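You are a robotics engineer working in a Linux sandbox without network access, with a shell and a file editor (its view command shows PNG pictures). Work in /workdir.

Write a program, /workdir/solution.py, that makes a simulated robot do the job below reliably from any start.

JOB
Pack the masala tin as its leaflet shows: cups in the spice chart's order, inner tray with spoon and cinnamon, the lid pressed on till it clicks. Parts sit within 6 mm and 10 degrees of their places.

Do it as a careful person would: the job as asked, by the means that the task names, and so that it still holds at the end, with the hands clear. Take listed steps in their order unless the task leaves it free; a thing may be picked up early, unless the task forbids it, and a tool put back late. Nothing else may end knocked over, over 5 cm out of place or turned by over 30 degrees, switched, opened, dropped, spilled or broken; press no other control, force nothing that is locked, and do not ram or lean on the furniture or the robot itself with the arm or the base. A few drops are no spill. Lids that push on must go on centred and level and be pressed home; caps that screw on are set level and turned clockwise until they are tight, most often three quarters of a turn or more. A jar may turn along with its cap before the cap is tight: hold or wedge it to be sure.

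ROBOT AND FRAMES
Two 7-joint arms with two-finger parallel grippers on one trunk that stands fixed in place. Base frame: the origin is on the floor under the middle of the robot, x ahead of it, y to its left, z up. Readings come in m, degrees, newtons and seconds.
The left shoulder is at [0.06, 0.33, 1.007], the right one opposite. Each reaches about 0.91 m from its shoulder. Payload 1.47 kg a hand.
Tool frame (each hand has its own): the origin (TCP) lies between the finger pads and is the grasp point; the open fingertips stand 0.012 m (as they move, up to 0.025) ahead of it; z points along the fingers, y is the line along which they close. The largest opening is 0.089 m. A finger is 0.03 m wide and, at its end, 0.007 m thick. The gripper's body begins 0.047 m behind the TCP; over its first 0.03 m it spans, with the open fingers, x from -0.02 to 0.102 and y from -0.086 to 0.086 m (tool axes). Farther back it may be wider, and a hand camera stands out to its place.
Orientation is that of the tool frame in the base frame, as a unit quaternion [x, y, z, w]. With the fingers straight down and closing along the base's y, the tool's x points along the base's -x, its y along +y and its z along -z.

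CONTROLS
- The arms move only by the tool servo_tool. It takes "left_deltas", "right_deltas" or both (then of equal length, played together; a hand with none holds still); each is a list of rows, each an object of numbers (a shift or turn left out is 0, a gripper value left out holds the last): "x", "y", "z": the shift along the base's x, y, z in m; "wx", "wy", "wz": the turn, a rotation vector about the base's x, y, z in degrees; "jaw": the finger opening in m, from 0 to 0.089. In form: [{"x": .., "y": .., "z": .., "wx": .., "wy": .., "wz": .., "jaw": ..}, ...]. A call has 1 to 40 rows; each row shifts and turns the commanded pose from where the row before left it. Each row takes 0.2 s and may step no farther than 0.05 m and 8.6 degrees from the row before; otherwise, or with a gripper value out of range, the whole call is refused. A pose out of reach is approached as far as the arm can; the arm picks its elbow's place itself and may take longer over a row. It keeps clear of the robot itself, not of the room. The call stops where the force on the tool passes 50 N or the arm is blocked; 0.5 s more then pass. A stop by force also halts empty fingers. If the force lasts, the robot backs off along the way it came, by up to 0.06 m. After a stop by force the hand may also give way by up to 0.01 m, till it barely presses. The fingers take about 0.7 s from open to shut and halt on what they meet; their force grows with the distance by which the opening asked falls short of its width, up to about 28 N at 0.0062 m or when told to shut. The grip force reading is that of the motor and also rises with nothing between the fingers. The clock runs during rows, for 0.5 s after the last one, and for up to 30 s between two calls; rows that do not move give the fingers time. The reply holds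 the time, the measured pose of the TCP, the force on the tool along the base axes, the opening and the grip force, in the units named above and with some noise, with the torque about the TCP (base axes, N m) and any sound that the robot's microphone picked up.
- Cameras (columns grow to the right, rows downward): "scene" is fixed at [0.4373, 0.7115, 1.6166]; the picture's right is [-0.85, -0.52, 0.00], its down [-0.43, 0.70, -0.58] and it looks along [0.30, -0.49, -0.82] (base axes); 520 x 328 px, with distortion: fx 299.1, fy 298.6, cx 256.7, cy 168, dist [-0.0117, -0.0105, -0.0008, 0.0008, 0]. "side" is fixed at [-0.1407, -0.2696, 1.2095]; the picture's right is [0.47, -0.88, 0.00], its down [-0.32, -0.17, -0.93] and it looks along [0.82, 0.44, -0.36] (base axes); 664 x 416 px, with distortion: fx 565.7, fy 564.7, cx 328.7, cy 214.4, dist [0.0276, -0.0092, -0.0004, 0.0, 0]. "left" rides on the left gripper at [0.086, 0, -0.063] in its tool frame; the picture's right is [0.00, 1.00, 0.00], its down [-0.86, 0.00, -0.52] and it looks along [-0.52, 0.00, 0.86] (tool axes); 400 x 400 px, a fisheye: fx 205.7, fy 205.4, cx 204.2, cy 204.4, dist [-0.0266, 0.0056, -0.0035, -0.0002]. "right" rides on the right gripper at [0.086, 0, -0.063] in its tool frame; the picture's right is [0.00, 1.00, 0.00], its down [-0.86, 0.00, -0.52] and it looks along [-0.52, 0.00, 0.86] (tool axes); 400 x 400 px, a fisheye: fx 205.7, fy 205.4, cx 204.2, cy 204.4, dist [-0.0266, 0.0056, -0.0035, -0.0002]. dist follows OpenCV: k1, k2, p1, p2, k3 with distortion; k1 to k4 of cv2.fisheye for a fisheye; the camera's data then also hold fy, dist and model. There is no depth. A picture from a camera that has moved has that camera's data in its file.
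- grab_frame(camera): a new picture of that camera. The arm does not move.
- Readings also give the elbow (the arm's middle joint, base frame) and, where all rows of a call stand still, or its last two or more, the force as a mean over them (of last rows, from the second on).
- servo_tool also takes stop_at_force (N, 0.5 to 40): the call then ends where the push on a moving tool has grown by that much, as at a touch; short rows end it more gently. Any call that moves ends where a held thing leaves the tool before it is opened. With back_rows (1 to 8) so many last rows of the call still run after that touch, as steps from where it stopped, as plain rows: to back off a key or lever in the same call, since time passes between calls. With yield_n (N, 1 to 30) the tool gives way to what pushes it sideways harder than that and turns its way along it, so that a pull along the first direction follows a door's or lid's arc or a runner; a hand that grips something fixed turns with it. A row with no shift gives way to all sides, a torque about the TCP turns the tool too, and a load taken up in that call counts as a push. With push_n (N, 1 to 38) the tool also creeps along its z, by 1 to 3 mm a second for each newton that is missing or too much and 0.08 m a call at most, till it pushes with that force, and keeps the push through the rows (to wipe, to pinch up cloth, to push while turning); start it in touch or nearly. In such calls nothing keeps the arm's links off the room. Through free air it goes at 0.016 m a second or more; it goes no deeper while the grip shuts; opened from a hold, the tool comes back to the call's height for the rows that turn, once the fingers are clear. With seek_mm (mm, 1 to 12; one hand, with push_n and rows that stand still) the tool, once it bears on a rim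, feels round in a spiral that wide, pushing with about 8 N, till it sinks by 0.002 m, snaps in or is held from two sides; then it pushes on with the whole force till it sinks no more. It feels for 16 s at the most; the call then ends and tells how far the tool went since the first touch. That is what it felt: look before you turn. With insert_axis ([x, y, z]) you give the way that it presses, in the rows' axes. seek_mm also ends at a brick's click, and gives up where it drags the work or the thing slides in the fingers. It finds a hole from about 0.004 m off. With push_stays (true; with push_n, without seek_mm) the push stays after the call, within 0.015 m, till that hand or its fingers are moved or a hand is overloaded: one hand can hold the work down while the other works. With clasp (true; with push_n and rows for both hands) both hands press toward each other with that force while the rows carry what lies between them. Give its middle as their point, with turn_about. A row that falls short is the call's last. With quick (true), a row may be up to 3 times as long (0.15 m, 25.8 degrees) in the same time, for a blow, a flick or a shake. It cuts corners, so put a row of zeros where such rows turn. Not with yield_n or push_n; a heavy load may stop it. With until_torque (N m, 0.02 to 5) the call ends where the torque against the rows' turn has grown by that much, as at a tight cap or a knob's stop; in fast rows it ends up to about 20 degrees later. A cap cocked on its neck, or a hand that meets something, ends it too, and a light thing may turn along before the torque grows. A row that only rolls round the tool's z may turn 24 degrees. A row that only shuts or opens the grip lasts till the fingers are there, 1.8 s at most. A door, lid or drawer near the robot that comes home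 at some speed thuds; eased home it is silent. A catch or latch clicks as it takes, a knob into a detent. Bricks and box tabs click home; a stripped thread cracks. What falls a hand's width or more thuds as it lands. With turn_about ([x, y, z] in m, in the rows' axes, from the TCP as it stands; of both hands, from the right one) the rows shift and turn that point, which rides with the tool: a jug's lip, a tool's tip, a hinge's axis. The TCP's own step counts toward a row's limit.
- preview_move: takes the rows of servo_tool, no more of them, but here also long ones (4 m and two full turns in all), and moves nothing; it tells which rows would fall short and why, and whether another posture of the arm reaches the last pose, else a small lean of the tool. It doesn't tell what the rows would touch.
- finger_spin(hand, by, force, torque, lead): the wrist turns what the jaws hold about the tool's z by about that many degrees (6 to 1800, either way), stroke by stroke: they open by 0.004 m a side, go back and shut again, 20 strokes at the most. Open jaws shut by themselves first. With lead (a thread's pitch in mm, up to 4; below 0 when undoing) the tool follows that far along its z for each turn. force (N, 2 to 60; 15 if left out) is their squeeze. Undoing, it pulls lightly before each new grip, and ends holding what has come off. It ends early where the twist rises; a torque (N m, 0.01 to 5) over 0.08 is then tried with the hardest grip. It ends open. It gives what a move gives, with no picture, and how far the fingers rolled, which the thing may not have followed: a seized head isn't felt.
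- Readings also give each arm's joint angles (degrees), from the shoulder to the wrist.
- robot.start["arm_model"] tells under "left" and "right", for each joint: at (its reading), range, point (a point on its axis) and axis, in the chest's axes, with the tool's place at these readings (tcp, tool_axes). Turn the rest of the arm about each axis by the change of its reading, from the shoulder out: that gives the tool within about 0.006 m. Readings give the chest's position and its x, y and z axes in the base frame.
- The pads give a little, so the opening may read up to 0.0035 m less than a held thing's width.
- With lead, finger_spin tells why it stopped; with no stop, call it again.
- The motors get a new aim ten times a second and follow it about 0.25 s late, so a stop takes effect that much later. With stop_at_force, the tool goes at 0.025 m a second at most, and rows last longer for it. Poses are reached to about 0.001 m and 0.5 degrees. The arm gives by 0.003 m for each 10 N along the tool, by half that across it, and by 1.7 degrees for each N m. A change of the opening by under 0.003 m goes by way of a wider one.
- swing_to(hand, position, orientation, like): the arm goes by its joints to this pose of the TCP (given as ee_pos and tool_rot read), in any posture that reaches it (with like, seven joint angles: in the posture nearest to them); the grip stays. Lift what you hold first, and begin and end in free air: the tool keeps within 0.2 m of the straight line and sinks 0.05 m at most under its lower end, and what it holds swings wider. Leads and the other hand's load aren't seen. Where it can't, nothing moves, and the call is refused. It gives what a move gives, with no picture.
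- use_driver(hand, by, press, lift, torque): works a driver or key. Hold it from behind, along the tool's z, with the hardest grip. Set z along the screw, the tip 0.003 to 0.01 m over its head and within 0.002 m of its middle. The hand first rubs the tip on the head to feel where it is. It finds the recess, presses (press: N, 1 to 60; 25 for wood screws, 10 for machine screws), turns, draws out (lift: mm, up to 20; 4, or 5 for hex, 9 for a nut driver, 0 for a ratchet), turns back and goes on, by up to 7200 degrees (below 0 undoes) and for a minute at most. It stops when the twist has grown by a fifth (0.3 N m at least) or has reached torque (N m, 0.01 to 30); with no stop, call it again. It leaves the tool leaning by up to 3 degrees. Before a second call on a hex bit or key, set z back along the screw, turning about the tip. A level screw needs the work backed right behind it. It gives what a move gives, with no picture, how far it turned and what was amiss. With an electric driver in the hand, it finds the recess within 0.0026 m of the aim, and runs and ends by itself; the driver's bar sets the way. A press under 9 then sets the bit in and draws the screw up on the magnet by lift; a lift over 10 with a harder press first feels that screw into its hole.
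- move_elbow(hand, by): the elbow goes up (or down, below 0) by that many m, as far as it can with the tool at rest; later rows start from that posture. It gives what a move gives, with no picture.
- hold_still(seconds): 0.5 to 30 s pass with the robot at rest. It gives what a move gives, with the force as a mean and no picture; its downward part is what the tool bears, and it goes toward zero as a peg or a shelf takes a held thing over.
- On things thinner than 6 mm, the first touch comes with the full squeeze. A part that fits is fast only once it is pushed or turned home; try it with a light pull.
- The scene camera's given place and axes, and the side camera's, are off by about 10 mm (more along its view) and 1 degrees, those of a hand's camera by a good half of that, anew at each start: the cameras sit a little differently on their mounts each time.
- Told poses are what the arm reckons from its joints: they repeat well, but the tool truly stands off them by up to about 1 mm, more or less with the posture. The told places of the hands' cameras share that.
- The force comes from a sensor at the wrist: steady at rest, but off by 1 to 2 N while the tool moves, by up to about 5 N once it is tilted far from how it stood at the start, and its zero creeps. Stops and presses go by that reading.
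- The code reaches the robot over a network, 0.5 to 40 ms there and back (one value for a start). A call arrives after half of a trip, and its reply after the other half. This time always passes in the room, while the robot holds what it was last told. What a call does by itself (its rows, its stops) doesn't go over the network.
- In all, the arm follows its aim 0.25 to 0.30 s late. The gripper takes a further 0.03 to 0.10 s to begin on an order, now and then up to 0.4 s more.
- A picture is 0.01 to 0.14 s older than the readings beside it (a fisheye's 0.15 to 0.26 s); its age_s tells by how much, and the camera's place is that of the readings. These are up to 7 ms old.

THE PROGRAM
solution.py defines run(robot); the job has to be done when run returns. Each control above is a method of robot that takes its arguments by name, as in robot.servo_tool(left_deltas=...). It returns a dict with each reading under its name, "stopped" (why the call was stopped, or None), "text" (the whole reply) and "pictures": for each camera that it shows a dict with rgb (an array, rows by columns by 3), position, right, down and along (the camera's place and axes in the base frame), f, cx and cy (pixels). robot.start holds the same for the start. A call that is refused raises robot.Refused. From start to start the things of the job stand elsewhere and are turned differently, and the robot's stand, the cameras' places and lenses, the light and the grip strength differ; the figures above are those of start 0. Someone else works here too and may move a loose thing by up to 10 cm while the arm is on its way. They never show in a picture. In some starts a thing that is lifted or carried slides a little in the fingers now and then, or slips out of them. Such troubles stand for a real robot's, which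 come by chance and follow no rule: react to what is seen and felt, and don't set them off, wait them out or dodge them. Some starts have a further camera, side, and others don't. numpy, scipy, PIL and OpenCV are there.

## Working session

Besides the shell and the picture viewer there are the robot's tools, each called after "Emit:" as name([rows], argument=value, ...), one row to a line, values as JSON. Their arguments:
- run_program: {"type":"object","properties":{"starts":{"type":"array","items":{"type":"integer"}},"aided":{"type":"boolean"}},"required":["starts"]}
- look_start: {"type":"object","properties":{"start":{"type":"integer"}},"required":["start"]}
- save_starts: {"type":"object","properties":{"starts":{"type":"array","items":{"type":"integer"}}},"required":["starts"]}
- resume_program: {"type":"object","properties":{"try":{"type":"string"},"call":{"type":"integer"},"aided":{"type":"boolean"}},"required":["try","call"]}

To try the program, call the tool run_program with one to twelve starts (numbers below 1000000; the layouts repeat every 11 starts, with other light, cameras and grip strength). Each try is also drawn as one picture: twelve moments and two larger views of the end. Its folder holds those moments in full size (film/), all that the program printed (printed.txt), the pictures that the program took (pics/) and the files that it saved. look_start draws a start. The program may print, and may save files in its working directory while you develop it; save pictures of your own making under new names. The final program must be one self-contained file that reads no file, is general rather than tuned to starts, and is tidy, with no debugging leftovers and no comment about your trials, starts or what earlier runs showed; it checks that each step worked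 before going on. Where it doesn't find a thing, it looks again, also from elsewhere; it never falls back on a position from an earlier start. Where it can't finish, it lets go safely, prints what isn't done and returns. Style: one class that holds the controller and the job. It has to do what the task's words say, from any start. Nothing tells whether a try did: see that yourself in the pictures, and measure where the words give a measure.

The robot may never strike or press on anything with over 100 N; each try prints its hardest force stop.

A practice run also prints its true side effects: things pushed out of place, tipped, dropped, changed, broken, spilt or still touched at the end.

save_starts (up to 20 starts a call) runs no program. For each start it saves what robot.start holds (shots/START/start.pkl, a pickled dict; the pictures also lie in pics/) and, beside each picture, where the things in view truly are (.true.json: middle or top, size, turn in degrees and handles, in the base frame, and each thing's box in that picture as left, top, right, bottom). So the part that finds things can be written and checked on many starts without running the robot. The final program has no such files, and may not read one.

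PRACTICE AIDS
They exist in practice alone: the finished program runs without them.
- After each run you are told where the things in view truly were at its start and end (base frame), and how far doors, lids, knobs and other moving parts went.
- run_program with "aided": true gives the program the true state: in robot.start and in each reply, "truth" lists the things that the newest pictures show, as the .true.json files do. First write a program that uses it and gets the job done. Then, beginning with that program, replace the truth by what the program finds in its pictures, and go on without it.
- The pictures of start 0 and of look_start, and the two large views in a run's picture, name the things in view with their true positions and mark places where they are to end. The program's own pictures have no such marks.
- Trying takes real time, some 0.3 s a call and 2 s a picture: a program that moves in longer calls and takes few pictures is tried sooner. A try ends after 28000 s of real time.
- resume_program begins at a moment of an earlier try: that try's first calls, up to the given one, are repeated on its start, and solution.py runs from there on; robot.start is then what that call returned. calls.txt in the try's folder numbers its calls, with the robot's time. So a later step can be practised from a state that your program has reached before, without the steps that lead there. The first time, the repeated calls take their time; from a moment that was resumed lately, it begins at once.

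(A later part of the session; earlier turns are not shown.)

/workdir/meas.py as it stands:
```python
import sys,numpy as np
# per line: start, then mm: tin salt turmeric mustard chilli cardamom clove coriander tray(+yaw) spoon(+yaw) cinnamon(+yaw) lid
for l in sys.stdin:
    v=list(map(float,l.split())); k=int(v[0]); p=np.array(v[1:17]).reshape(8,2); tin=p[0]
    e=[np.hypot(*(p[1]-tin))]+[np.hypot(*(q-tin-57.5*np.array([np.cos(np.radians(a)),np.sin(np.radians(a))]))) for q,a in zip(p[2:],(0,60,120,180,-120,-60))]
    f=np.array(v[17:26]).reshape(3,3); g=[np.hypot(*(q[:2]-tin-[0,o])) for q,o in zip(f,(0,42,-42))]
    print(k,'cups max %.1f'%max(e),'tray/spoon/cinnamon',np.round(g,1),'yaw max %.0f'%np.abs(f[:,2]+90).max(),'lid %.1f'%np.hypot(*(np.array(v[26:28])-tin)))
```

Emit:
run_program(starts=[55,56,57,58,59,60,61,62,63,64,65])

```text
start 55: the program ran to its end; ended at 492 s after 243 calls; force stops 0; side effects: none; picture: runs/023_start55/film.png
truly, at the start (base frame, m): masala tin middle [0.706, 0.155, 0.771], turned -97.0 degrees; salt cup middle [0.578, -0.148, 0.758], turned -80.0 degrees; turmeric cup middle [0.582, 0.409, 0.758], turned -75.0 degrees; mustard seed cup middle [0.595, 0.323, 0.758], turned -72.0 degrees; chilli powder cup middle [0.613, -0.006, 0.758], turned -87.0 degrees; cardamom cup middle [0.558, 0.54, 0.758], turned -63.0 degrees; clove cup middle [0.573, -0.233, 0.758], turned -73.0 degrees; coriander seed cup middle [0.735, 0.549, 0.758], turned -84.0 degrees; inner tray middle [0.758, 0.388, 0.749], turned -97.0 degrees; spice spoon middle [0.73, -0.221, 0.745], turned -116.0 degrees; cinnamon stick middle [0.598, -0.315, 0.746], turned -114.0 degrees; masala tin lid middle [0.772, -0.073, 0.759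], turned -91.0 degrees
truly, at the end (base frame, m): masala tin middle [0.707, 0.154, 0.771], turned -97.0 degrees; salt cup middle [0.707, 0.155, 0.762], turned -49.0 degrees; turmeric cup middle [0.764, 0.155, 0.762], turned -81.0 degrees; mustard seed cup middle [0.737, 0.204, 0.762], turned -14.0 degrees; chilli powder cup middle [0.679, 0.205, 0.762], turned -116.0 degrees; cardamom cup middle [0.649, 0.155, 0.762], turned -85.0 degrees; clove cup middle [0.678, 0.103, 0.762], turned 37.0 degrees; coriander seed cup middle [0.735, 0.105, 0.762], turned -167.0 degrees; inner tray middle [0.706, 0.155, 0.789], turned -90.0 degrees; spice spoon middle [0.705, 0.196, 0.788], turned -90.0 degrees; cinnamon stick middle [0.707, 0.115, 0.789], turned -89.0 degrees; masala tin lid middle [0.707, 0.154, 0.81], turned -76.0 degrees
The tin is packed and its lid has clicked.

start 56: the program ran to its end; ended at 487 s after 235 calls; force stops 0; side effects: none; picture: runs/023_start56/film.png
truly, at the start (base frame, m): masala tin middle [0.702, 0.152, 0.771], turned -83.0 degrees; salt cup middle [0.583, -0.11, 0.758], turned -105.0 degrees; turmeric cup middle [0.611, 0.403, 0.758], turned -102.0 degrees; mustard seed cup middle [0.56, 0.318, 0.758], turned -100.0 degrees; chilli powder cup middle [0.601, -0.007, 0.758], turned -105.0 degrees; cardamom cup middle [0.602, 0.516, 0.758], turned -78.0 degrees; clove cup middle [0.564, -0.241, 0.758], turned -98.0 degrees; coriander seed cup middle [0.758, 0.531, 0.758], turned -107.0 degrees; inner tray middle [0.789, 0.377, 0.749], turned -79.0 degrees; spice spoon middle [0.73, -0.234, 0.745], turned -103.0 degrees; cinnamon stick middle [0.75, -0.306, 0.746], turned -105.0 degrees; masala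 tin lid middle [0.777, -0.083, 0.759], turned -94.0 degrees
truly, at the end (base frame, m): masala tin middle [0.703, 0.151, 0.771], turned -83.0 degrees; salt cup middle [0.704, 0.151, 0.762], turned -84.0 degrees; turmeric cup middle [0.762, 0.151, 0.762], turned -106.0 degrees; mustard seed cup middle [0.731, 0.203, 0.762], turned -41.0 degrees; chilli powder cup middle [0.674, 0.199, 0.762], turned -132.0 degrees; cardamom cup middle [0.644, 0.151, 0.762], turned -99.0 degrees; clove cup middle [0.672, 0.102, 0.762], turned 15.0 degrees; coriander seed cup middle [0.732, 0.101, 0.762], turned 177.0 degrees; inner tray middle [0.704, 0.152, 0.789], turned -90.0 degrees; spice spoon middle [0.704, 0.193, 0.788], turned -89.0 degrees; cinnamon stick middle [0.703, 0.111, 0.789], turned -89.0 degrees; masala tin lid middle [0.703, 0.151, 0.81], turned -80.0 degrees
The tin is packed and its lid has clicked.

start 57: the program ran to its end; ended at 562 s after 280 calls; force stops 0; side effects: none; picture: runs/023_start57/film.png
truly, at the start (base frame, m): masala tin middle [0.754, 0.168, 0.771], turned -89.0 degrees; salt cup middle [0.65, -0.11, 0.758], turned -111.0 degrees; turmeric cup middle [0.581, 0.428, 0.758], turned -73.0 degrees; mustard seed cup middle [0.55, 0.339, 0.758], turned -79.0 degrees; chilli powder cup middle [0.598, 0.06, 0.758], turned -59.0 degrees; cardamom cup middle [0.602, 0.552, 0.758], turned -114.0 degrees; clove cup middle [0.565, -0.202, 0.758], turned -98.0 degrees; coriander seed cup middle [0.693, 0.519, 0.758], turned -80.0 degrees; inner tray middle [0.743, 0.362, 0.749], turned -90.0 degrees; spice spoon middle [0.655, -0.221, 0.745], turned -120.0 degrees; cinnamon stick middle [0.629, -0.303, 0.746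], turned -83.0 degrees; masala tin lid middle [0.802, -0.074, 0.759], turned -86.0 degrees
truly, at the end (base frame, m): masala tin middle [0.754, 0.168, 0.771], turned -89.0 degrees; salt cup middle [0.755, 0.166, 0.762], turned -83.0 degrees; turmeric cup middle [0.812, 0.169, 0.762], turned -83.0 degrees; mustard seed cup middle [0.783, 0.219, 0.762], turned -20.0 degrees; chilli powder cup middle [0.726, 0.218, 0.762], turned -95.0 degrees; cardamom cup middle [0.696, 0.17, 0.762], turned -145.0 degrees; clove cup middle [0.724, 0.118, 0.762], turned -11.0 degrees; coriander seed cup middle [0.784, 0.118, 0.762], turned -159.0 degrees; inner tray middle [0.754, 0.17, 0.789], turned -89.0 degrees; spice spoon middle [0.753, 0.211, 0.788], turned -89.0 degrees; cinnamon stick middle [0.754, 0.126, 0.789], turned -88.0 degrees; masala tin lid middle [0.754, 0.168, 0.81], turned -54.0 degrees
Taking it up anew: the clove slipped out of the fingers.
Taking it up anew: the tray slipped out of the fingers.
The tin is packed and its lid has clicked.

start 58: the program ran to its end; ended at 539 s after 259 calls; force stops 0; side effects: none; picture: runs/023_start58/film.png
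truly, at the start (base frame, m): masala tin middle [0.747, 0.14, 0.771], turned -101.0 degrees; salt cup middle [0.585, -0.143, 0.758], turned -104.0 degrees; turmeric cup middle [0.595, 0.422, 0.758], turned -109.0 degrees; mustard seed cup middle [0.579, 0.222, 0.758], turned -99.0 degrees; chilli powder cup middle [0.614, -0.034, 0.758], turned -91.0 degrees; cardamom cup middle [0.576, 0.519, 0.758], turned -90.0 degrees; clove cup middle [0.614, -0.267, 0.758], turned -58.0 degrees; coriander seed cup middle [0.813, 0.497, 0.758], turned -103.0 degrees; inner tray middle [0.768, 0.353, 0.749], turned -93.0 degrees; spice spoon middle [0.747, -0.223, 0.745], turned -82.0 degrees; cinnamon stick middle [0.723, -0.324, 0.746], turned -84.0 degrees; masala tin lid middle [0.785, -0.088, 0.759], turned -90.0 degrees
truly, at the end (base frame, m): masala tin middle [0.747, 0.14, 0.771], turned -101.0 degrees; salt cup middle [0.748, 0.138, 0.762], turned -80.0 degrees; turmeric cup middle [0.805, 0.14, 0.762], turned -117.0 degrees; mustard seed cup middle [0.775, 0.189, 0.762], turned -29.0 degrees; chilli powder cup middle [0.718, 0.188, 0.762], turned -118.0 degrees; cardamom cup middle [0.688, 0.139, 0.762], turned -106.0 degrees; clove cup middle [0.716, 0.09, 0.762], turned 61.0 degrees; coriander seed cup middle [0.775, 0.089, 0.762], turned -172.0 degrees; inner tray middle [0.747, 0.141, 0.789], turned -91.0 degrees; spice spoon middle [0.747, 0.183, 0.788], turned -91.0 degrees; cinnamon stick middle [0.745, 0.1, 0.789], turned -90.0 degrees; masala tin lid middle [0.747, 0.14, 0.81], turned -63.0 degrees; masala leaflet middle [0.991, 0.35, 0.873], turned -88.0 degrees
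The tin is packed and its lid has clicked.

start 59: the program ran to its end; ended at 525 s after 259 calls; force stops 0; side effects: none; picture: runs/023_start59/film.png
truly, at the start (base frame, m): masala tin middle [0.688, 0.145, 0.771], turned -77.0 degrees; salt cup middle [0.594, -0.14, 0.758], turned -69.0 degrees; turmeric cup middle [0.577, 0.39, 0.758], turned -91.0 degrees; mustard seed cup middle [0.562, 0.307, 0.758], turned -90.0 degrees; chilli powder cup middle [0.574, -0.035, 0.758], turned -77.0 degrees; cardamom cup middle [0.558, 0.501, 0.758], turned -112.0 degrees; clove cup middle [0.6, -0.269, 0.758], turned -68.0 degrees; coriander seed cup middle [0.655, 0.562, 0.758], turned -111.0 degrees; inner tray middle [0.755, 0.377, 0.749], turned -91.0 degrees; spice spoon middle [0.73, -0.23, 0.745], turned -92.0 degrees; cinnamon stick middle [0.757, -0.316, 0.746], turned -101.0 degrees; masala tin lid middle [0.761, -0.091, 0.759], turned -88.0 degrees
truly, at the end (base frame, m): masala tin middle [0.688, 0.143, 0.771], turned -77.0 degrees; salt cup middle [0.688, 0.143, 0.762], turned -47.0 degrees; turmeric cup middle [0.746, 0.143, 0.762], turned -101.0 degrees; mustard seed cup middle [0.717, 0.193, 0.762], turned -46.0 degrees; chilli powder cup middle [0.659, 0.194, 0.762], turned -101.0 degrees; cardamom cup middle [0.629, 0.142, 0.762], turned -131.0 degrees; clove cup middle [0.658, 0.093, 0.762], turned 61.0 degrees; coriander seed cup middle [0.718, 0.094, 0.762], turned 166.0 degrees; inner tray middle [0.687, 0.144, 0.789], turned -90.0 degrees; spice spoon middle [0.686, 0.186, 0.788], turned -90.0 degrees; cinnamon stick middle [0.686, 0.1, 0.789], turned -90.0 degrees; masala tin lid middle [0.688, 0.143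, 0.81], turned -73.0 degrees
Taking it up anew: the clove lies otherwise than planned for.
Taking it up anew: the clove lies otherwise than planned for.
The tin is packed and its lid has clicked.

start 60: the program ran to its end; ended at 504 s after 244 calls; force stops 0; side effects: none; picture: runs/023_start60/film.png
truly, at the start (base frame, m): masala tin middle [0.728, 0.147, 0.771], turned -81.0 degrees; salt cup middle [0.563, -0.144, 0.758], turned -102.0 degrees; turmeric cup middle [0.597, 0.422, 0.758], turned -90.0 degrees; mustard seed cup middle [0.567, 0.228, 0.758], turned -88.0 degrees; chilli powder cup middle [0.593, -0.065, 0.758], turned -89.0 degrees; cardamom cup middle [0.59, 0.556, 0.758], turned -65.0 degrees; clove cup middle [0.577, -0.232, 0.758], turned -89.0 degrees; coriander seed cup middle [0.766, 0.574, 0.758], turned -75.0 degrees; inner tray middle [0.772, 0.376, 0.749], turned -80.0 degrees; spice spoon middle [0.741, -0.219, 0.745], turned -93.0 degrees; cinnamon stick middle [0.688, -0.329, 0.746], turned -86.0 degrees; masala tin lid middle [0.747, -0.075, 0.759], turned -83.0 degrees; spice chart middle [1.004, -0.152, 0.873], turned -101.0 degrees
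truly, at the end (base frame, m): masala tin middle [0.73, 0.146, 0.771], turned -81.0 degrees; salt cup middle [0.731, 0.146, 0.762], turned -75.0 degrees; turmeric cup middle [0.787, 0.146, 0.762], turned -103.0 degrees; mustard seed cup middle [0.758, 0.195, 0.762], turned -13.0 degrees; chilli powder cup middle [0.7, 0.196, 0.762], turned -98.0 degrees; cardamom cup middle [0.671, 0.145, 0.762], turned -88.0 degrees; clove cup middle [0.699, 0.096, 0.762], turned 26.0 degrees; coriander seed cup middle [0.758, 0.096, 0.762], turned -156.0 degrees; inner tray middle [0.73, 0.147, 0.789], turned -91.0 degrees; spice spoon middle [0.731, 0.188, 0.788], turned -91.0 degrees; cinnamon stick middle [0.728, 0.105, 0.789], turned -91.0 degrees; masala tin lid middle [0.73, 0.146, 0.81], turned -68.0 degrees
The tin is packed and its lid has clicked.

start 61: the program ran to its end; ended at 496 s after 236 calls; force stops 0; side effects: none; picture: runs/023_start61/film.png
truly, at the start (base frame, m): masala tin middle [0.69, 0.134, 0.771], turned -73.0 degrees; salt cup middle [0.594, -0.125, 0.758], turned -105.0 degrees; turmeric cup middle [0.633, 0.415, 0.758], turned -100.0 degrees; mustard seed cup middle [0.555, 0.303, 0.758], turned -79.0 degrees; chilli powder cup middle [0.573, -0.04, 0.758], turned -81.0 degrees; cardamom cup middle [0.586, 0.555, 0.758], turned -64.0 degrees; clove cup middle [0.581, -0.249, 0.758], turned -61.0 degrees; coriander seed cup middle [0.691, 0.578, 0.758], turned -65.0 degrees; inner tray middle [0.774, 0.376, 0.749], turned -95.0 degrees; spice spoon middle [0.727, -0.233, 0.745], turned -102.0 degrees; cinnamon stick middle [0.703, -0.325, 0.746], turned -89.0 degrees; masala tin lid middle [0.775, -0.09, 0.759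], turned -90.0 degrees
truly, at the end (base frame, m): masala tin middle [0.69, 0.134, 0.771], turned -73.0 degrees; salt cup middle [0.69, 0.135, 0.762], turned -86.0 degrees; turmeric cup middle [0.748, 0.134, 0.762], turned -108.0 degrees; mustard seed cup middle [0.718, 0.184, 0.762], turned -12.0 degrees; chilli powder cup middle [0.662, 0.185, 0.762], turned -104.0 degrees; cardamom cup middle [0.631, 0.135, 0.762], turned -87.0 degrees; clove cup middle [0.661, 0.083, 0.762], turned 56.0 degrees; coriander seed cup middle [0.72, 0.085, 0.762], turned -145.0 degrees; inner tray middle [0.69, 0.136, 0.789], turned -90.0 degrees; spice spoon middle [0.689, 0.179, 0.788], turned -89.0 degrees; cinnamon stick middle [0.689, 0.096, 0.789], turned -90.0 degrees; masala tin lid middle [0.69, 0.134, 0.81], turned -76.0 degrees
The tin is packed and its lid has clicked.

start 62: the program ran to its end; ended at 557 s after 268 calls; force stops 0; side effects: none; picture: runs/023_start62/film.png
truly, at the start (base frame, m): masala tin middle [0.748, 0.141, 0.771], turned -82.0 degrees; salt cup middle [0.548, -0.15, 0.758], turned -83.0 degrees; turmeric cup middle [0.563, 0.407, 0.758], turned -107.0 degrees; mustard seed cup middle [0.592, 0.297, 0.758], turned -64.0 degrees; chilli powder cup middle [0.571, 0.069, 0.758], turned -86.0 degrees; cardamom cup middle [0.569, 0.513, 0.758], turned -104.0 degrees; clove cup middle [0.637, -0.138, 0.758], turned -73.0 degrees; coriander seed cup middle [0.707, 0.58, 0.758], turned -124.0 degrees; inner tray middle [0.782, 0.35, 0.749], turned -88.0 degrees; spice spoon middle [0.639, -0.234, 0.745], turned -96.0 degrees; cinnamon stick middle [0.771, -0.228, 0.746], turned -100.0 degrees; masala tin lid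 middle [0.795, -0.093, 0.759], turned -88.0 degrees
truly, at the end (base frame, m): masala tin middle [0.75, 0.14, 0.771], turned -82.0 degrees; salt cup middle [0.749, 0.14, 0.762], turned -48.0 degrees; turmeric cup middle [0.807, 0.14, 0.762], turned -112.0 degrees; mustard seed cup middle [0.779, 0.191, 0.762], turned -7.0 degrees; chilli powder cup middle [0.72, 0.19, 0.762], turned -120.0 degrees; cardamom cup middle [0.69, 0.14, 0.762], turned -124.0 degrees; clove cup middle [0.718, 0.091, 0.762], turned 24.0 degrees; coriander seed cup middle [0.778, 0.089, 0.762], turned 159.0 degrees; inner tray middle [0.751, 0.139, 0.789], turned -89.0 degrees; spice spoon middle [0.751, 0.18, 0.788], turned -90.0 degrees; cinnamon stick middle [0.749, 0.097, 0.789], turned -90.0 degrees; masala tin lid middle [0.75, 0.14, 0.81], turned -61.0 degrees
Taking it up anew: the fingers missed the coriander.
Taking it up anew: the lid does not go in.
The tin is packed and its lid has clicked.

start 63: the program ran to its end; ended at 515 s after 247 calls; force stops 0; side effects: none; picture: runs/023_start63/film.png
truly, at the start (base frame, m): masala tin middle [0.697, 0.125, 0.771], turned -96.0 degrees; salt cup middle [0.551, -0.108, 0.758], turned -96.0 degrees; turmeric cup middle [0.558, 0.412, 0.758], turned -105.0 degrees; mustard seed cup middle [0.598, 0.276, 0.758], turned -60.0 degrees; chilli powder cup middle [0.596, -0.021, 0.758], turned -87.0 degrees; cardamom cup middle [0.585, 0.52, 0.758], turned -89.0 degrees; clove cup middle [0.561, -0.187, 0.758], turned -80.0 degrees; coriander seed cup middle [0.705, 0.552, 0.758], turned -66.0 degrees; inner tray middle [0.78, 0.334, 0.749], turned -91.0 degrees; spice spoon middle [0.831, -0.236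, 0.745], turned -54.0 degrees; cinnamon stick middle [0.689, -0.297, 0.746], turned -123.0 degrees; masala tin lid middle [0.74, -0.088, 0.759], turned -93.0 degrees
truly, at the end (base frame, m): masala tin middle [0.698, 0.124, 0.771], turned -96.0 degrees; salt cup middle [0.698, 0.122, 0.762], turned -72.0 degrees; turmeric cup middle [0.755, 0.122, 0.762], turned -111.0 degrees; mustard seed cup middle [0.729, 0.173, 0.762], turned 6.0 degrees; chilli powder cup middle [0.67, 0.174, 0.762], turned -113.0 degrees; cardamom cup middle [0.64, 0.124, 0.762], turned -108.0 degrees; clove cup middle [0.668, 0.074, 0.762], turned 23.0 degrees; coriander seed cup middle [0.726, 0.073, 0.762], turned -144.0 degrees; inner tray middle [0.7, 0.124, 0.789], turned -91.0 degrees; spice spoon middle [0.701, 0.166, 0.788], turned -90.0 degrees; cinnamon stick middle [0.699, 0.083, 0.789], turned -90.0 degrees; masala tin lid middle [0.698, 0.124, 0.81], turned -79.0 degrees; masala leaflet middle [0.989, 0.341, 0.873], turned -88.0 degrees
The tin is packed and its lid has clicked.

start 64: the program ran to its end; ended at 520 s after 251 calls; force stops 0; side effects: none; picture: runs/023_start64/film.png
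truly, at the start (base frame, m): masala tin middle [0.732, 0.152, 0.771], turned -80.0 degrees; salt cup middle [0.592, -0.129, 0.758], turned -96.0 degrees; turmeric cup middle [0.588, 0.424, 0.758], turned -111.0 degrees; mustard seed cup middle [0.578, 0.282, 0.758], turned -96.0 degrees; chilli powder cup middle [0.573, -0.011, 0.758], turned -74.0 degrees; cardamom cup middle [0.579, 0.548, 0.758], turned -123.0 degrees; clove cup middle [0.621, -0.241, 0.758], turned -94.0 degrees; coriander seed cup middle [0.685, 0.52, 0.758], turned -72.0 degrees; inner tray middle [0.733, 0.359, 0.749], turned -90.0 degrees; spice spoon middle [0.752, -0.228, 0.745], turned -79.0 degrees; cinnamon stick middle [0.721, -0.296, 0.746], turned -85.0 degrees; masala tin lid middle [0.783, -0.085, 0.759], turned -96.0 degrees
truly, at the end (base frame, m): masala tin middle [0.732, 0.151, 0.771], turned -80.0 degrees; salt cup middle [0.73, 0.15, 0.762], turned -70.0 degrees; turmeric cup middle [0.789, 0.15, 0.762], turned -120.0 degrees; mustard seed cup middle [0.761, 0.2, 0.762], turned -30.0 degrees; chilli powder cup middle [0.703, 0.201, 0.762], turned -100.0 degrees; cardamom cup middle [0.673, 0.151, 0.762], turned -143.0 degrees; clove cup middle [0.7, 0.102, 0.762], turned 25.0 degrees; coriander seed cup middle [0.76, 0.098, 0.762], turned -149.0 degrees; inner tray middle [0.732, 0.151, 0.789], turned -90.0 degrees; spice spoon middle [0.733, 0.191, 0.788], turned -90.0 degrees; cinnamon stick middle [0.731, 0.108, 0.789], turned -89.0 degrees; masala tin lid middle [0.732, 0.151, 0.81], turned -69.0 degrees
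The tin is packed and its lid has clicked.

start 65: the program ran to its end; ended at 534 s after 264 calls; force stops 0; side effects: none; picture: runs/023_start65/film.png
truly, at the start (base frame, m): masala tin middle [0.735, 0.16, 0.771], turned -104.0 degrees; salt cup middle [0.558, -0.11, 0.758], turned -99.0 degrees; turmeric cup middle [0.591, 0.4, 0.758], turned -102.0 degrees; mustard seed cup middle [0.57, 0.3, 0.758], turned -84.0 degrees; chilli powder cup middle [0.566, 0.063, 0.758], turned -93.0 degrees; cardamom cup middle [0.573, 0.515, 0.758], turned -94.0 degrees; clove cup middle [0.548, -0.218, 0.758], turned -87.0 degrees; coriander seed cup middle [0.779, 0.538, 0.758], turned -92.0 degrees; inner tray middle [0.754, 0.387, 0.749], turned -81.0 degrees; spice spoon middle [0.725, -0.226, 0.745], turned -60.0 degrees; cinnamon stick middle [0.576, -0.307, 0.746], turned -90.0 degrees; masala tin lid middle [0.77, -0.076, 0.759], turned -88.0 degrees
truly, at the end (base frame, m): masala tin middle [0.736, 0.16, 0.771], turned -103.0 degrees; salt cup middle [0.735, 0.16, 0.762], turned -72.0 degrees; turmeric cup middle [0.793, 0.16, 0.762], turned -107.0 degrees; mustard seed cup middle [0.763, 0.21, 0.762], turned -18.0 degrees; chilli powder cup middle [0.707, 0.209, 0.762], turned -125.0 degrees; cardamom cup middle [0.677, 0.161, 0.762], turned -107.0 degrees; clove cup middle [0.706, 0.11, 0.762], turned 19.0 degrees; coriander seed cup middle [0.765, 0.108, 0.762], turned -170.0 degrees; inner tray middle [0.737, 0.16, 0.789], turned -90.0 degrees; spice spoon middle [0.738, 0.203, 0.788], turned -90.0 degrees; cinnamon stick middle [0.735, 0.118, 0.789], turned -90.0 degrees; masala tin lid middle [0.736, 0.16, 0.81],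 turned -73.0 degrees; masala leaflet middle [0.991, 0.324, 0.873], turned -85.0 degrees
Taking it up anew: the coriander slipped out of the fingers.
Taking it up anew: the tray slipped out of the fingers.
The tin is packed and its lid has clicked.
```

```bash
cd /workdir && python3 meas.py <<'E'
55 707 154 707 155 764 155 737 204 679 205 649 155 678 103 735 105 706 155 -90 705 196 -90 707 115 -89 707 154
56 703 151 704 151 762 151 731 203 674 199 644 151 672 102 732 101 704 152 -90 704 193 -89 703 111 -89 703 151
57 754 168 755 166 812 169 783 219 726 218 696 170 724 118 784 118 754 170 -89 753 211 -89 754 126 -88 754 168
58 747 140 748 138 805 140 775 189 718 188 688 139 716 90 775 89 747 141 -91 747 183 -91 745 100 -90 747 140
59 688 143 688 143 746 143 717 193 659 194 629 142 658 93 718 94 687 144 -90 686 186 -90 686 100 -90 688 143
60 730 146 731 146 787 146 758 195 700 196 671 145 699 96 758 96 730 147 -91 731 188 -91 728 105 -91 730 146
61 690 134 690 135 748 134 718 184 662 185 631 135 661 83 720 85 690 136 -90 689 179 -89 689 96 -90 690 134
62 750 140 749 140 807 140 779 191 720 190 690 140 718 91 778 89 751 139 -89 751 180 -90 749 97 -90 750 140
63 698 124 698 122 755 122 729 173 670 174 640 124 668 74 726 73 700 124 -91 701 166 -90 699 83 -90 698 124
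64 732 151 730 150 789 150 761 200 703 201 673 151 700 102 760 98 732 151 -90 733 191 -90 731 108 -89 732 151
65 736 160 735 160 793 160 763 210 707 209 677 161 706 110 765 108 737 160 -90 738 203 -90 735 118 -90 736 160
E
ls runs/023_start62 runs/023_start62/pics | tail -30; tail -45 runs/023_start62/calls.txt | tr '\n' ';'; cp cand_023.py good_023.py
```

```text
55 cups max 1.4 tray/spoon/cinnamon [1.4 2.  3. ] yaw max 1 lid 0.0
56 cups max 2.4 tray/spoon/cinnamon [1.4 1.  2. ] yaw max 1 lid 0.0
57 cups max 2.2 tray/spoon/cinnamon [2.  1.4 0. ] yaw max 2 lid 0.0
58 cups max 2.3 tray/spoon/cinnamon [1.  1.  2.8] yaw max 1 lid 0.0
59 cups max 1.8 tray/spoon/cinnamon [1.4 2.2 2.2] yaw max 0 lid 0.0
60 cups max 2.3 tray/spoon/cinnamon [1.  1.  2.2] yaw max 1 lid 0.0
61 cups max 1.8 tray/spoon/cinnamon [2.  3.2 4.1] yaw max 1 lid 0.0
62 cups max 3.3 tray/spoon/cinnamon [1.4 2.2 1.4] yaw max 1 lid 0.0
63 cups max 2.4 tray/spoon/cinnamon [2.  3.  1.4] yaw max 1 lid 0.0
64 cups max 3.3 tray/spoon/cinnamon [0.  2.2 1.4] yaw max 1 lid 0.0
65 cups max 2.2 tray/spoon/cinnamon [1.  2.2 1. ] yaw max 0 lid 0.0
200_left.json
200_left.png
203_right.json
203_right.png
216_left.json
216_left.png
224_left.json
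224_left.png
231_left.json
231_left.png
234_right.json
234_right.png
247_left.json
247_left.png
254_left.json
254_left.png
261_left.json
261_left.png
265_right.json
265_right.png
277_left.json
277_left.png
283_left.json
283_left.png
293_left.json
293_left.png
295_left.json
295_left.png
301_left.json
301_left.png
224 462.0 s servo_tool;225 465.0 s servo_tool;226 465.0 s grab_frame;227 466.8 s servo_tool;228 470.0 s servo_tool;229 471.6 s servo_tool;230 473.9 s servo_tool;231 476.9 s servo_tool;232 481.8 s servo_tool;233 483.8 s servo_tool;234 485.4 s servo_tool;235 488.4 s servo_tool;236 491.9 s servo_tool;237 492.0 s grab_frame;238 494.1 s servo_tool;239 497.2 s servo_tool;240 498.6 s servo_tool;241 501.0 s servo_tool;242 504.0 s servo_tool;243 504.0 s grab_frame;244 505.8 s servo_tool;245 508.8 s servo_tool;246 510.2 s servo_tool;247 513.4 s servo_tool;248 518.0 s servo_tool;249 519.8 s servo_tool;250 521.4 s servo_tool;251 523.5 s servo_tool;252 523.6 s grab_frame;253 527.6 s servo_tool;254 527.6 s grab_frame;255 529.6 s servo_tool;256 532.8 s servo_tool;257 534.4 s servo_tool;258 536.8 s servo_tool;259 539.7 s servo_tool;260 539.8 s grab_frame;261 541.5 s servo_tool;262 544.9 s servo_tool;263 547.5 s servo_tool;264 550.5 s servo_tool;265 551.7 s servo_tool;266 552.9 s servo_tool;267 554.0 s servo_tool;268 557.0 s servo_tool;
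```

View /workdir/runs/023_start62/film.png

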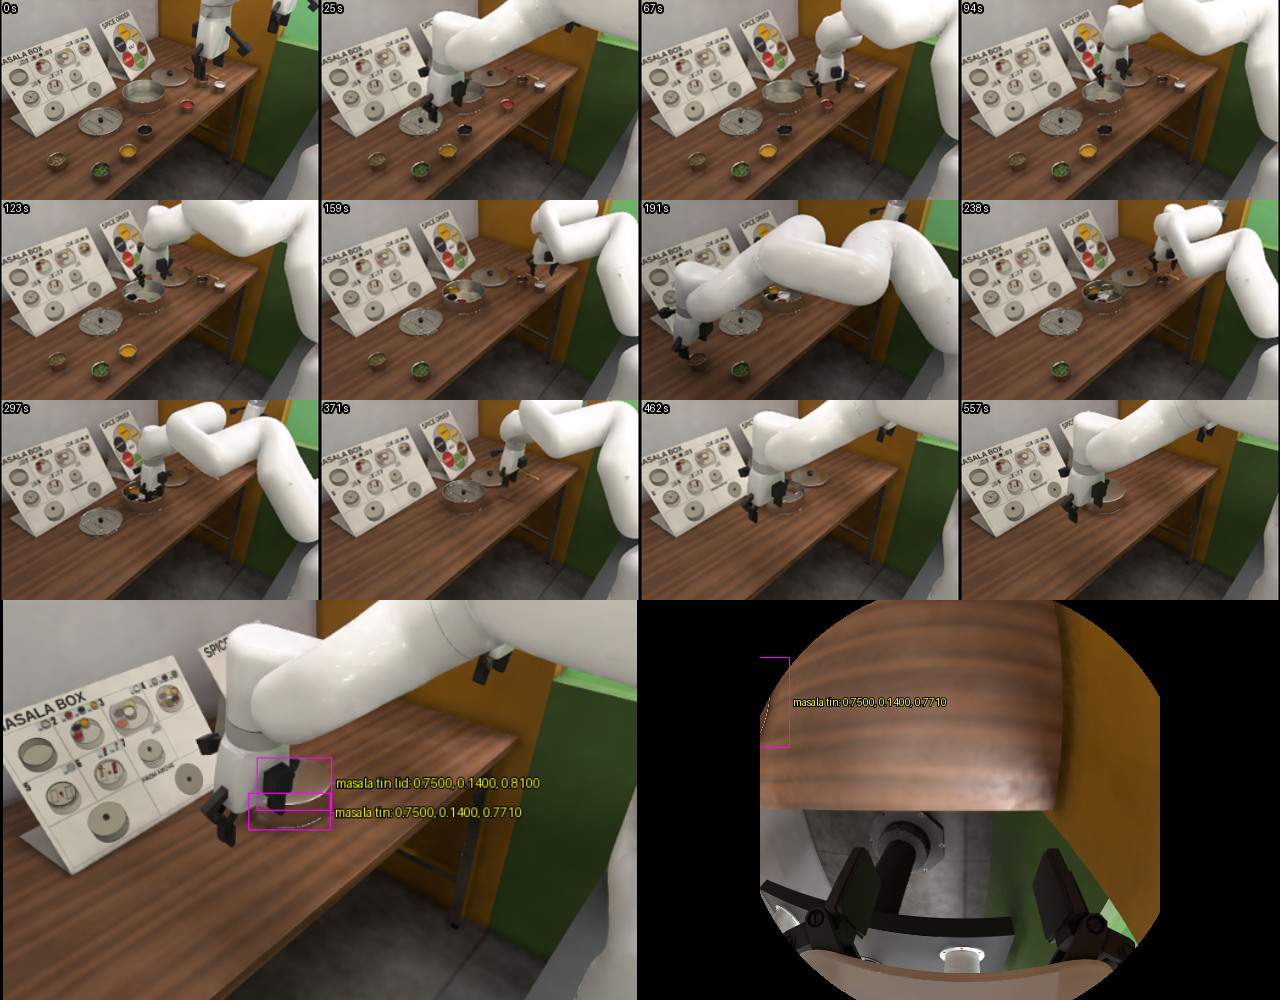

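```bash
cd /workdir && cat core.py job.py dbg.py > solution.py
```

```text
(no output)
```

Emit:
run_program(starts=[62], aided=true)

```text
start 62: the program ran to its end; ended at 494 s after 238 calls; force stops 0; side effects: none; picture: runs/024_start62/film.png
truly, at the start (base frame, m): masala tin middle [0.748, 0.141, 0.771], turned -82.0 degrees; salt cup middle [0.548, -0.15, 0.758], turned -83.0 degrees; turmeric cup middle [0.563, 0.407, 0.758], turned -107.0 degrees; mustard seed cup middle [0.592, 0.297, 0.758], turned -64.0 degrees; chilli powder cup middle [0.571, 0.069, 0.758], turned -86.0 degrees; cardamom cup middle [0.569, 0.513, 0.758], turned -104.0 degrees; clove cup middle [0.637, -0.138, 0.758], turned -73.0 degrees; coriander seed cup middle [0.707, 0.58, 0.758], turned -124.0 degrees; inner tray middle [0.782, 0.35, 0.749], turned -88.0 degrees; spice spoon middle [0.639, -0.234, 0.745], turned -96.0 degrees; cinnamon stick middle [0.771, -0.228, 0.746], turned -100.0 degrees; masala tin lid middle [0.795, -0.093, 0.759], turned -88.0 degrees
truly, at the end (base frame, m): masala tin middle [0.75, 0.139, 0.771], turned -82.0 degrees; salt cup middle [0.75, 0.139, 0.762], turned -52.0 degrees; turmeric cup middle [0.808, 0.139, 0.762], turned -107.0 degrees; mustard seed cup middle [0.776, 0.191, 0.762], turned -13.0 degrees; chilli powder cup middle [0.719, 0.19, 0.762], turned -121.0 degrees; cardamom cup middle [0.693, 0.138, 0.762], turned -120.0 degrees; clove cup middle [0.72, 0.089, 0.762], turned 23.0 degrees; coriander seed cup middle [0.778, 0.088, 0.762], turned 156.0 degrees; inner tray middle [0.749, 0.14, 0.789], turned -90.0 degrees; spice spoon middle [0.752, 0.181, 0.788], turned -91.0 degrees; cinnamon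 stick middle [0.75, 0.096, 0.789], turned -90.0 degrees; masala tin lid middle [0.75, 0.139, 0.81], turned -57.0 degrees
Taking it up anew: the mustard slipped out of the fingers.
Taking it up anew: the cardamom slipped out of the fingers.
The tin is packed and its lid has clicked.
```

```bash
cd /workdir && cp good_023.py solution.py; tail -22 runs/024_start62/log.txt | cut -c1-230; grep -h -A8 'PICK lid' runs/022*/log.txt | grep -v PICK | cut -c1-200
```

```text
[156 t309] PICK cinnamon right yaw -10 tilt 4 room 5  [0.771, -0.228]
[163 t324] PUTDOWN
[165 t328]   stop row 21 (right hand): F was asked; the commanded pose now lie /22  [0.6181, 0.0011, 0.768] [0.4, 0.4, 0.2] gap 0.0236 foot 0.7405
[167 t337] PICK cinnamon left yaw 0 tilt 6 room 21  [0.62, 0.001]
[170 t343]   ~moved cinnamon [0.771, -0.228, 0.746] -> [0.619, 0.001, 0.746] yaw -100.0 -90.0 tilt 0
[178 t358]   stop row 19 (left hand): F was asked; the commanded pose now lies /21  [0.7443, 0.0973, 0.8135] [0.3, 0.0, 1.0] gap 0.0236 foot 0.7855
[182 t367] CHECK cinnamon #38  s0.96 [ 1.4 -3.2] yaw -0 true [ 0.3 -2.2] 0.789 0 0.0 tinerr [-0.6 -1.1]
[182 t367] PICK spoon right yaw -6 tilt 0 room 36  [0.639, -0.235]
[189 t384] PUTDOWN
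[196 t400] PICK spoon left yaw 0 tilt 0 room 12  [0.621, 0.0]
[199 t406]   ~moved spoon [0.639, -0.234, 0.745] -> [0.623, 0.0, 0.745] yaw -96.0 -90.0 tilt 0
[207 t423]   stop row 21 (left hand): F was asked; the commanded pose now lies /21  [0.743, 0.1817, 0.8095] [0.1, -0.2, 0.9] gap 0.012 foot 0.7830
[211 t432] CHECK spoon #42  s0.94 [ 3. -0.] yaw 1 true [ 2.3 -0.3] 0.788 0 -1.0 tinerr [ 0.1 -0.9]
[211 t432] PICK lid right yaw 18 tilt 16 room 83  [0.795, -0.094]
[218 t448] PUTDOWN
[220 t451]   stop row 21 (right hand): F was asked; the commanded pose now lie /22  [0.6144, -0.0234, 0.7926] [-0.2, 0.1, -0.3] gap 0.0295 foot 0.7431
[222 t460] PICK lid left yaw -32 tilt 4 room 47  [0.62, -0.02]
[225 t466]   ~moved lid [0.795, -0.093, 0.759] -> [0.622, -0.019, 0.759] yaw -88.0 -74.0 tilt 0
[232 t480]   hold lid #45 applied [0. 0. 0.] true [ 0.7 -0.3 -0.7] 0 gap 0.03
[234 t481]   stop row 14 (left hand): F was asked; the commanded pose now lies /16  [0.7455, 0.1407, 0.8412] [-0.5, 0.6, -0.1] gap 0.03 foot 0.7939
[235 t485]   stop None /10 ['heard: snap'] [0.7479, 0.1398, 0.8387] [-7.5, 2.4, 18.0] gap 0.03 foot 0.7914
[238 t494] END cpu 46
[237 t492]   hold lid #45 applied [0. 0. 0.] true [-0.6  0.2 -0.9] 0 gap 0.0296
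[239 t494]   stop row 15 (left hand): F was asked; the commanded pose now lies /16  [0.6954, 0.1575, 0.8434] [0.5, 0.5, -0.1] gap 0.0296 foot 0.7930
[240 t498]   stop None /10 ['heard: snap'] [0.6966, 0.1573, 0.8417] [-8.0, 4.2, 18.3] gap 0.0296 foot 0.7915
[243 t507] END cpu 57
--
[243 t500] PUTDOWN
[245 t503]   stop row 22 (right hand): F was asked; the commanded pose now lie /22  [0.6139, -0.0031, 0.7905] [0.0, -0.2, -1.1] gap 0.0296 foot 0.7408
[250 t518]   ~moved lid [0.802, -0.074, 0.759] -> [0.621, 0.001, 0.759] yaw -86.0 -74.0 tilt 0
[256 t530]   hold lid #47 applied [0. 0. 0.] true [-0.   0.2 -0.4] 0 gap 0.03
[258 t532]   stop row 15 (left hand): F was asked; the commanded pose now lies /16  [0.7517, 0.1684, 0.8401] [0.0, -0.3, -0.1] gap 0.03 foot 0.7928
[259 t536]   stop None /10 ['heard: snap'] [0.7531, 0.1682, 0.8388] [-8.9, 2.3, 18.9] gap 0.03 foot 0.7915
[262 t546] END cpu 58
--
[274 t563] PUTDOWN
[276 t566]   stop row 22 (right hand): F was asked; the commanded pose now lie /22  [0.6153, -0.0428, 0.7896] [-0.4, 0.1, -0.4] gap 0.03 foot 0.7404
[281 t581]   ~moved lid [0.785, -0.087, 0.759] -> [0.619, -0.041, 0.759] yaw -90.0 -81.0 tilt 0
[287 t593]   hold lid #54 applied [0. 0. 0.] true [-0.   0.6  0. ] 0 gap 0.03
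[289 t595]   stop row 15 (left hand): F was asked; the commanded pose now lies /16  [0.7448, 0.1392, 0.84] [0.4, 1.0, 0.5] gap 0.03 foot 0.7927
[290 t599]   stop None /10 ['heard: snap'] [0.7458, 0.1392, 0.8377] [-8.7, 3.6, 18.4] gap 0.03 foot 0.7904
[295 t612] END cpu 63
--
[230 t484]   hold lid #45 applied [0. 0. 0.] true [ 0.3 -0.5 -0.6] 0 gap 0.0297
[232 t486]   stop row 15 (left hand): F was asked; the commanded pose now lies /16  [0.6782, 0.1379, 0.8432] [-0.1, 0.6, 1.5] gap 0.0297 foot 0.7927
[233 t489]   stop None /10 ['heard: snap'] [0.6795, 0.1375, 0.8409] [-7.1, 2.9, 17.7] gap 0.0297 foot 0.7906
[239 t502] END cpu 53
--
[224 t457] PUTDOWN
[226 t460]   stop row 22 (right hand): F was asked; the commanded pose now lie /22  [0.6152, -0.0226, 0.7887] [-0.7, -1.1, 1.1] gap 0.0296 foot 0.7392
[231 t474]   ~moved lid [0.795, -0.093, 0.759] -> [0.62, -0.019, 0.759] yaw -88.0 -77.0 tilt 0
[237 t486]   hold lid #46 applied [0. 0. 0.] true [-0.1 -0.1  0. ] 0 gap 0.03
[239 t488]   stop row 15 (left hand): F was asked; the commanded pose now lies /16  [0.7461, 0.1409, 0.8398] [-0.2, 0.7, 0.8] gap 0.03 foot 0.7925
[240 t492]   stop None /10 ['heard: snap'] [0.7473, 0.1411, 0.8381] [-8.3, 3.4, 18.2] gap 0.03 foot 0.7908
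[243 t501] END cpu 56
--
[254 t522]   hold lid #48 applied [0. 0. 0.] true [ 0.  -0.3  0.4] 0 gap 0.0296
[256 t523]   stop row 15 (left hand): F was asked; the commanded pose now lies /16  [0.7244, 0.1632, 0.8424] [-0.8, 0.1, 0.1] gap 0.0296 foot 0.7920
[257 t527]   stop None /10 ['heard: snap'] [0.7262, 0.1627, 0.841] [-8.7, 2.4, 18.2] gap 0.0296 foot 0.7908
[262 t539] END cpu 57
```

```bash
cd /workdir && cat > solution.py <<'E'
def run(robot):
    print(robot.start['text'][:900])
    for cam in ('left','scene'):
        r=robot.grab_frame(camera=cam)
        tr=r.get('truth') or []
        if isinstance(tr,dict): tr=tr.get('things',[])
        for t in tr:
            if 'masala tin' in t['name'] or 'tray' in t['name']: print(cam,t['name'],t['centre'],t['tilt'])
E
```

```text
(no output)
```

Emit:
resume_program(try="023_start62", call=245, aided=true)

```text
start 62: the program ran to its end; ended at 509 s after 2 calls; force stops 0; side effects: masala lid is still touched; picture: runs/025_start62/film.png
truly, at the start (base frame, m): masala tin middle [0.748, 0.141, 0.771], turned -82.0 degrees; salt cup middle [0.548, -0.15, 0.758], turned -83.0 degrees; turmeric cup middle [0.563, 0.407, 0.758], turned -107.0 degrees; mustard seed cup middle [0.592, 0.297, 0.758], turned -64.0 degrees; chilli powder cup middle [0.571, 0.069, 0.758], turned -86.0 degrees; cardamom cup middle [0.569, 0.513, 0.758], turned -104.0 degrees; clove cup middle [0.637, -0.138, 0.758], turned -73.0 degrees; coriander seed cup middle [0.707, 0.58, 0.758], turned -124.0 degrees; inner tray middle [0.782, 0.35, 0.749], turned -88.0 degrees; spice spoon middle [0.639, -0.234, 0.745], turned -96.0 degrees; cinnamon stick middle [0.771, -0.228, 0.746], turned -100.0 degrees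; masala tin lid middle [0.795, -0.093, 0.759], turned -88.0 degrees
truly, at the end (base frame, m): masala tin middle [0.747, 0.141, 0.771], turned -82.0 degrees; salt cup middle [0.747, 0.141, 0.762], turned -48.0 degrees; turmeric cup middle [0.805, 0.14, 0.762], turned -112.0 degrees; mustard seed cup middle [0.777, 0.192, 0.762], turned -7.0 degrees; chilli powder cup middle [0.718, 0.191, 0.762], turned -120.0 degrees; cardamom cup middle [0.688, 0.14, 0.762], turned -124.0 degrees; clove cup middle [0.716, 0.091, 0.762], turned 24.0 degrees; coriander seed cup middle [0.776, 0.09, 0.762], turned 159.0 degrees; inner tray middle [0.749, 0.14, 0.789], turned -89.0 degrees; spice spoon middle [0.749, 0.181, 0.788], turned -90.0 degrees; cinnamon stick middle [0.747, 0.097, 0.789], turned -90.0 degrees; masala tin lid middle [0.747, 0.14, 0.811], turned -62.0 degrees; masala leaflet middle [1.002, 0.362, 0.873], turned -86.0 degrees; spice chart middle [1.043, -0.044, 0.873], turned -75.0 degrees
t: 508.8
left_ee_pos: [0.7455, 0.1404, 0.845]
left_tool_rot: [0.99, -0.136, 0.036, 0.005]
left_force: [0.6, 0.0, 1.0]
left_wrist_torque: [-0.06, 0.1, 0.01]
left_finger_gap: 0.03
left_gripper_force: 27.8
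left_joint angles: [7.1, 55.7, 16.3, 55.7, -14.7, 66.0, 5.8]
left_elbow: [0.327, 0.282, 1.1308]
right_ee_pos: [0.5496, -0.33, 0.95]
right_tool_rot: [0.996, 0.0, 0.086, 0.001]
right_force: [0.5, 0.2, 0.1]
right_wrist_torque: [-0.03, 0.08, -0.02]
right_finger_gap: 0.0888
right_gripper_force: 0.0
right_joint angles: [-1.7, -1.9, 1.7, 124.9, -0.1, 47.0, 0.2]
right_elbow: [0.1032, -0.3299, 1.3021]
left joints allow a turn about the tool's z of: [190.0, -180.0]
chest position: [0.0, -0.0, 1.0071]
chest axes: [[1.0, 0.0, 0.0], [0.0, 1.0, 0.0], [0.0, 0.0, 1.0]]
stopped in row 12 (left hand): the force on the tool changed by as much as was asked; the commanded pose now lies on the row's line, as f
left masala tin [0.747, 0.141, 0.771] 0
left inner tray [0.749, 0.14, 0.789] 0
left masala tin lid [0.747, 0.14, 0.811] 0
scene masala tin [0.747, 0.141, 0.771] 0
scene inner tray [0.749, 0.14, 0.789] 0
scene masala tin lid [0.747, 0.14, 0.811] 0
```

```bash
cd /workdir && cp good_023.py solution.py; ls runs | tail -2; ls runs/025*/pics | tail
```

```text
024_start62
025_start62
287_left.json
287_left.png
288_scene.json
288_scene.png
```

```bash
cd /workdir && md5sum solution.py good_023.py
```

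```text
e46c3441157523ed7be61a2742685924  solution.py
e46c3441157523ed7be61a2742685924  good_023.py
```

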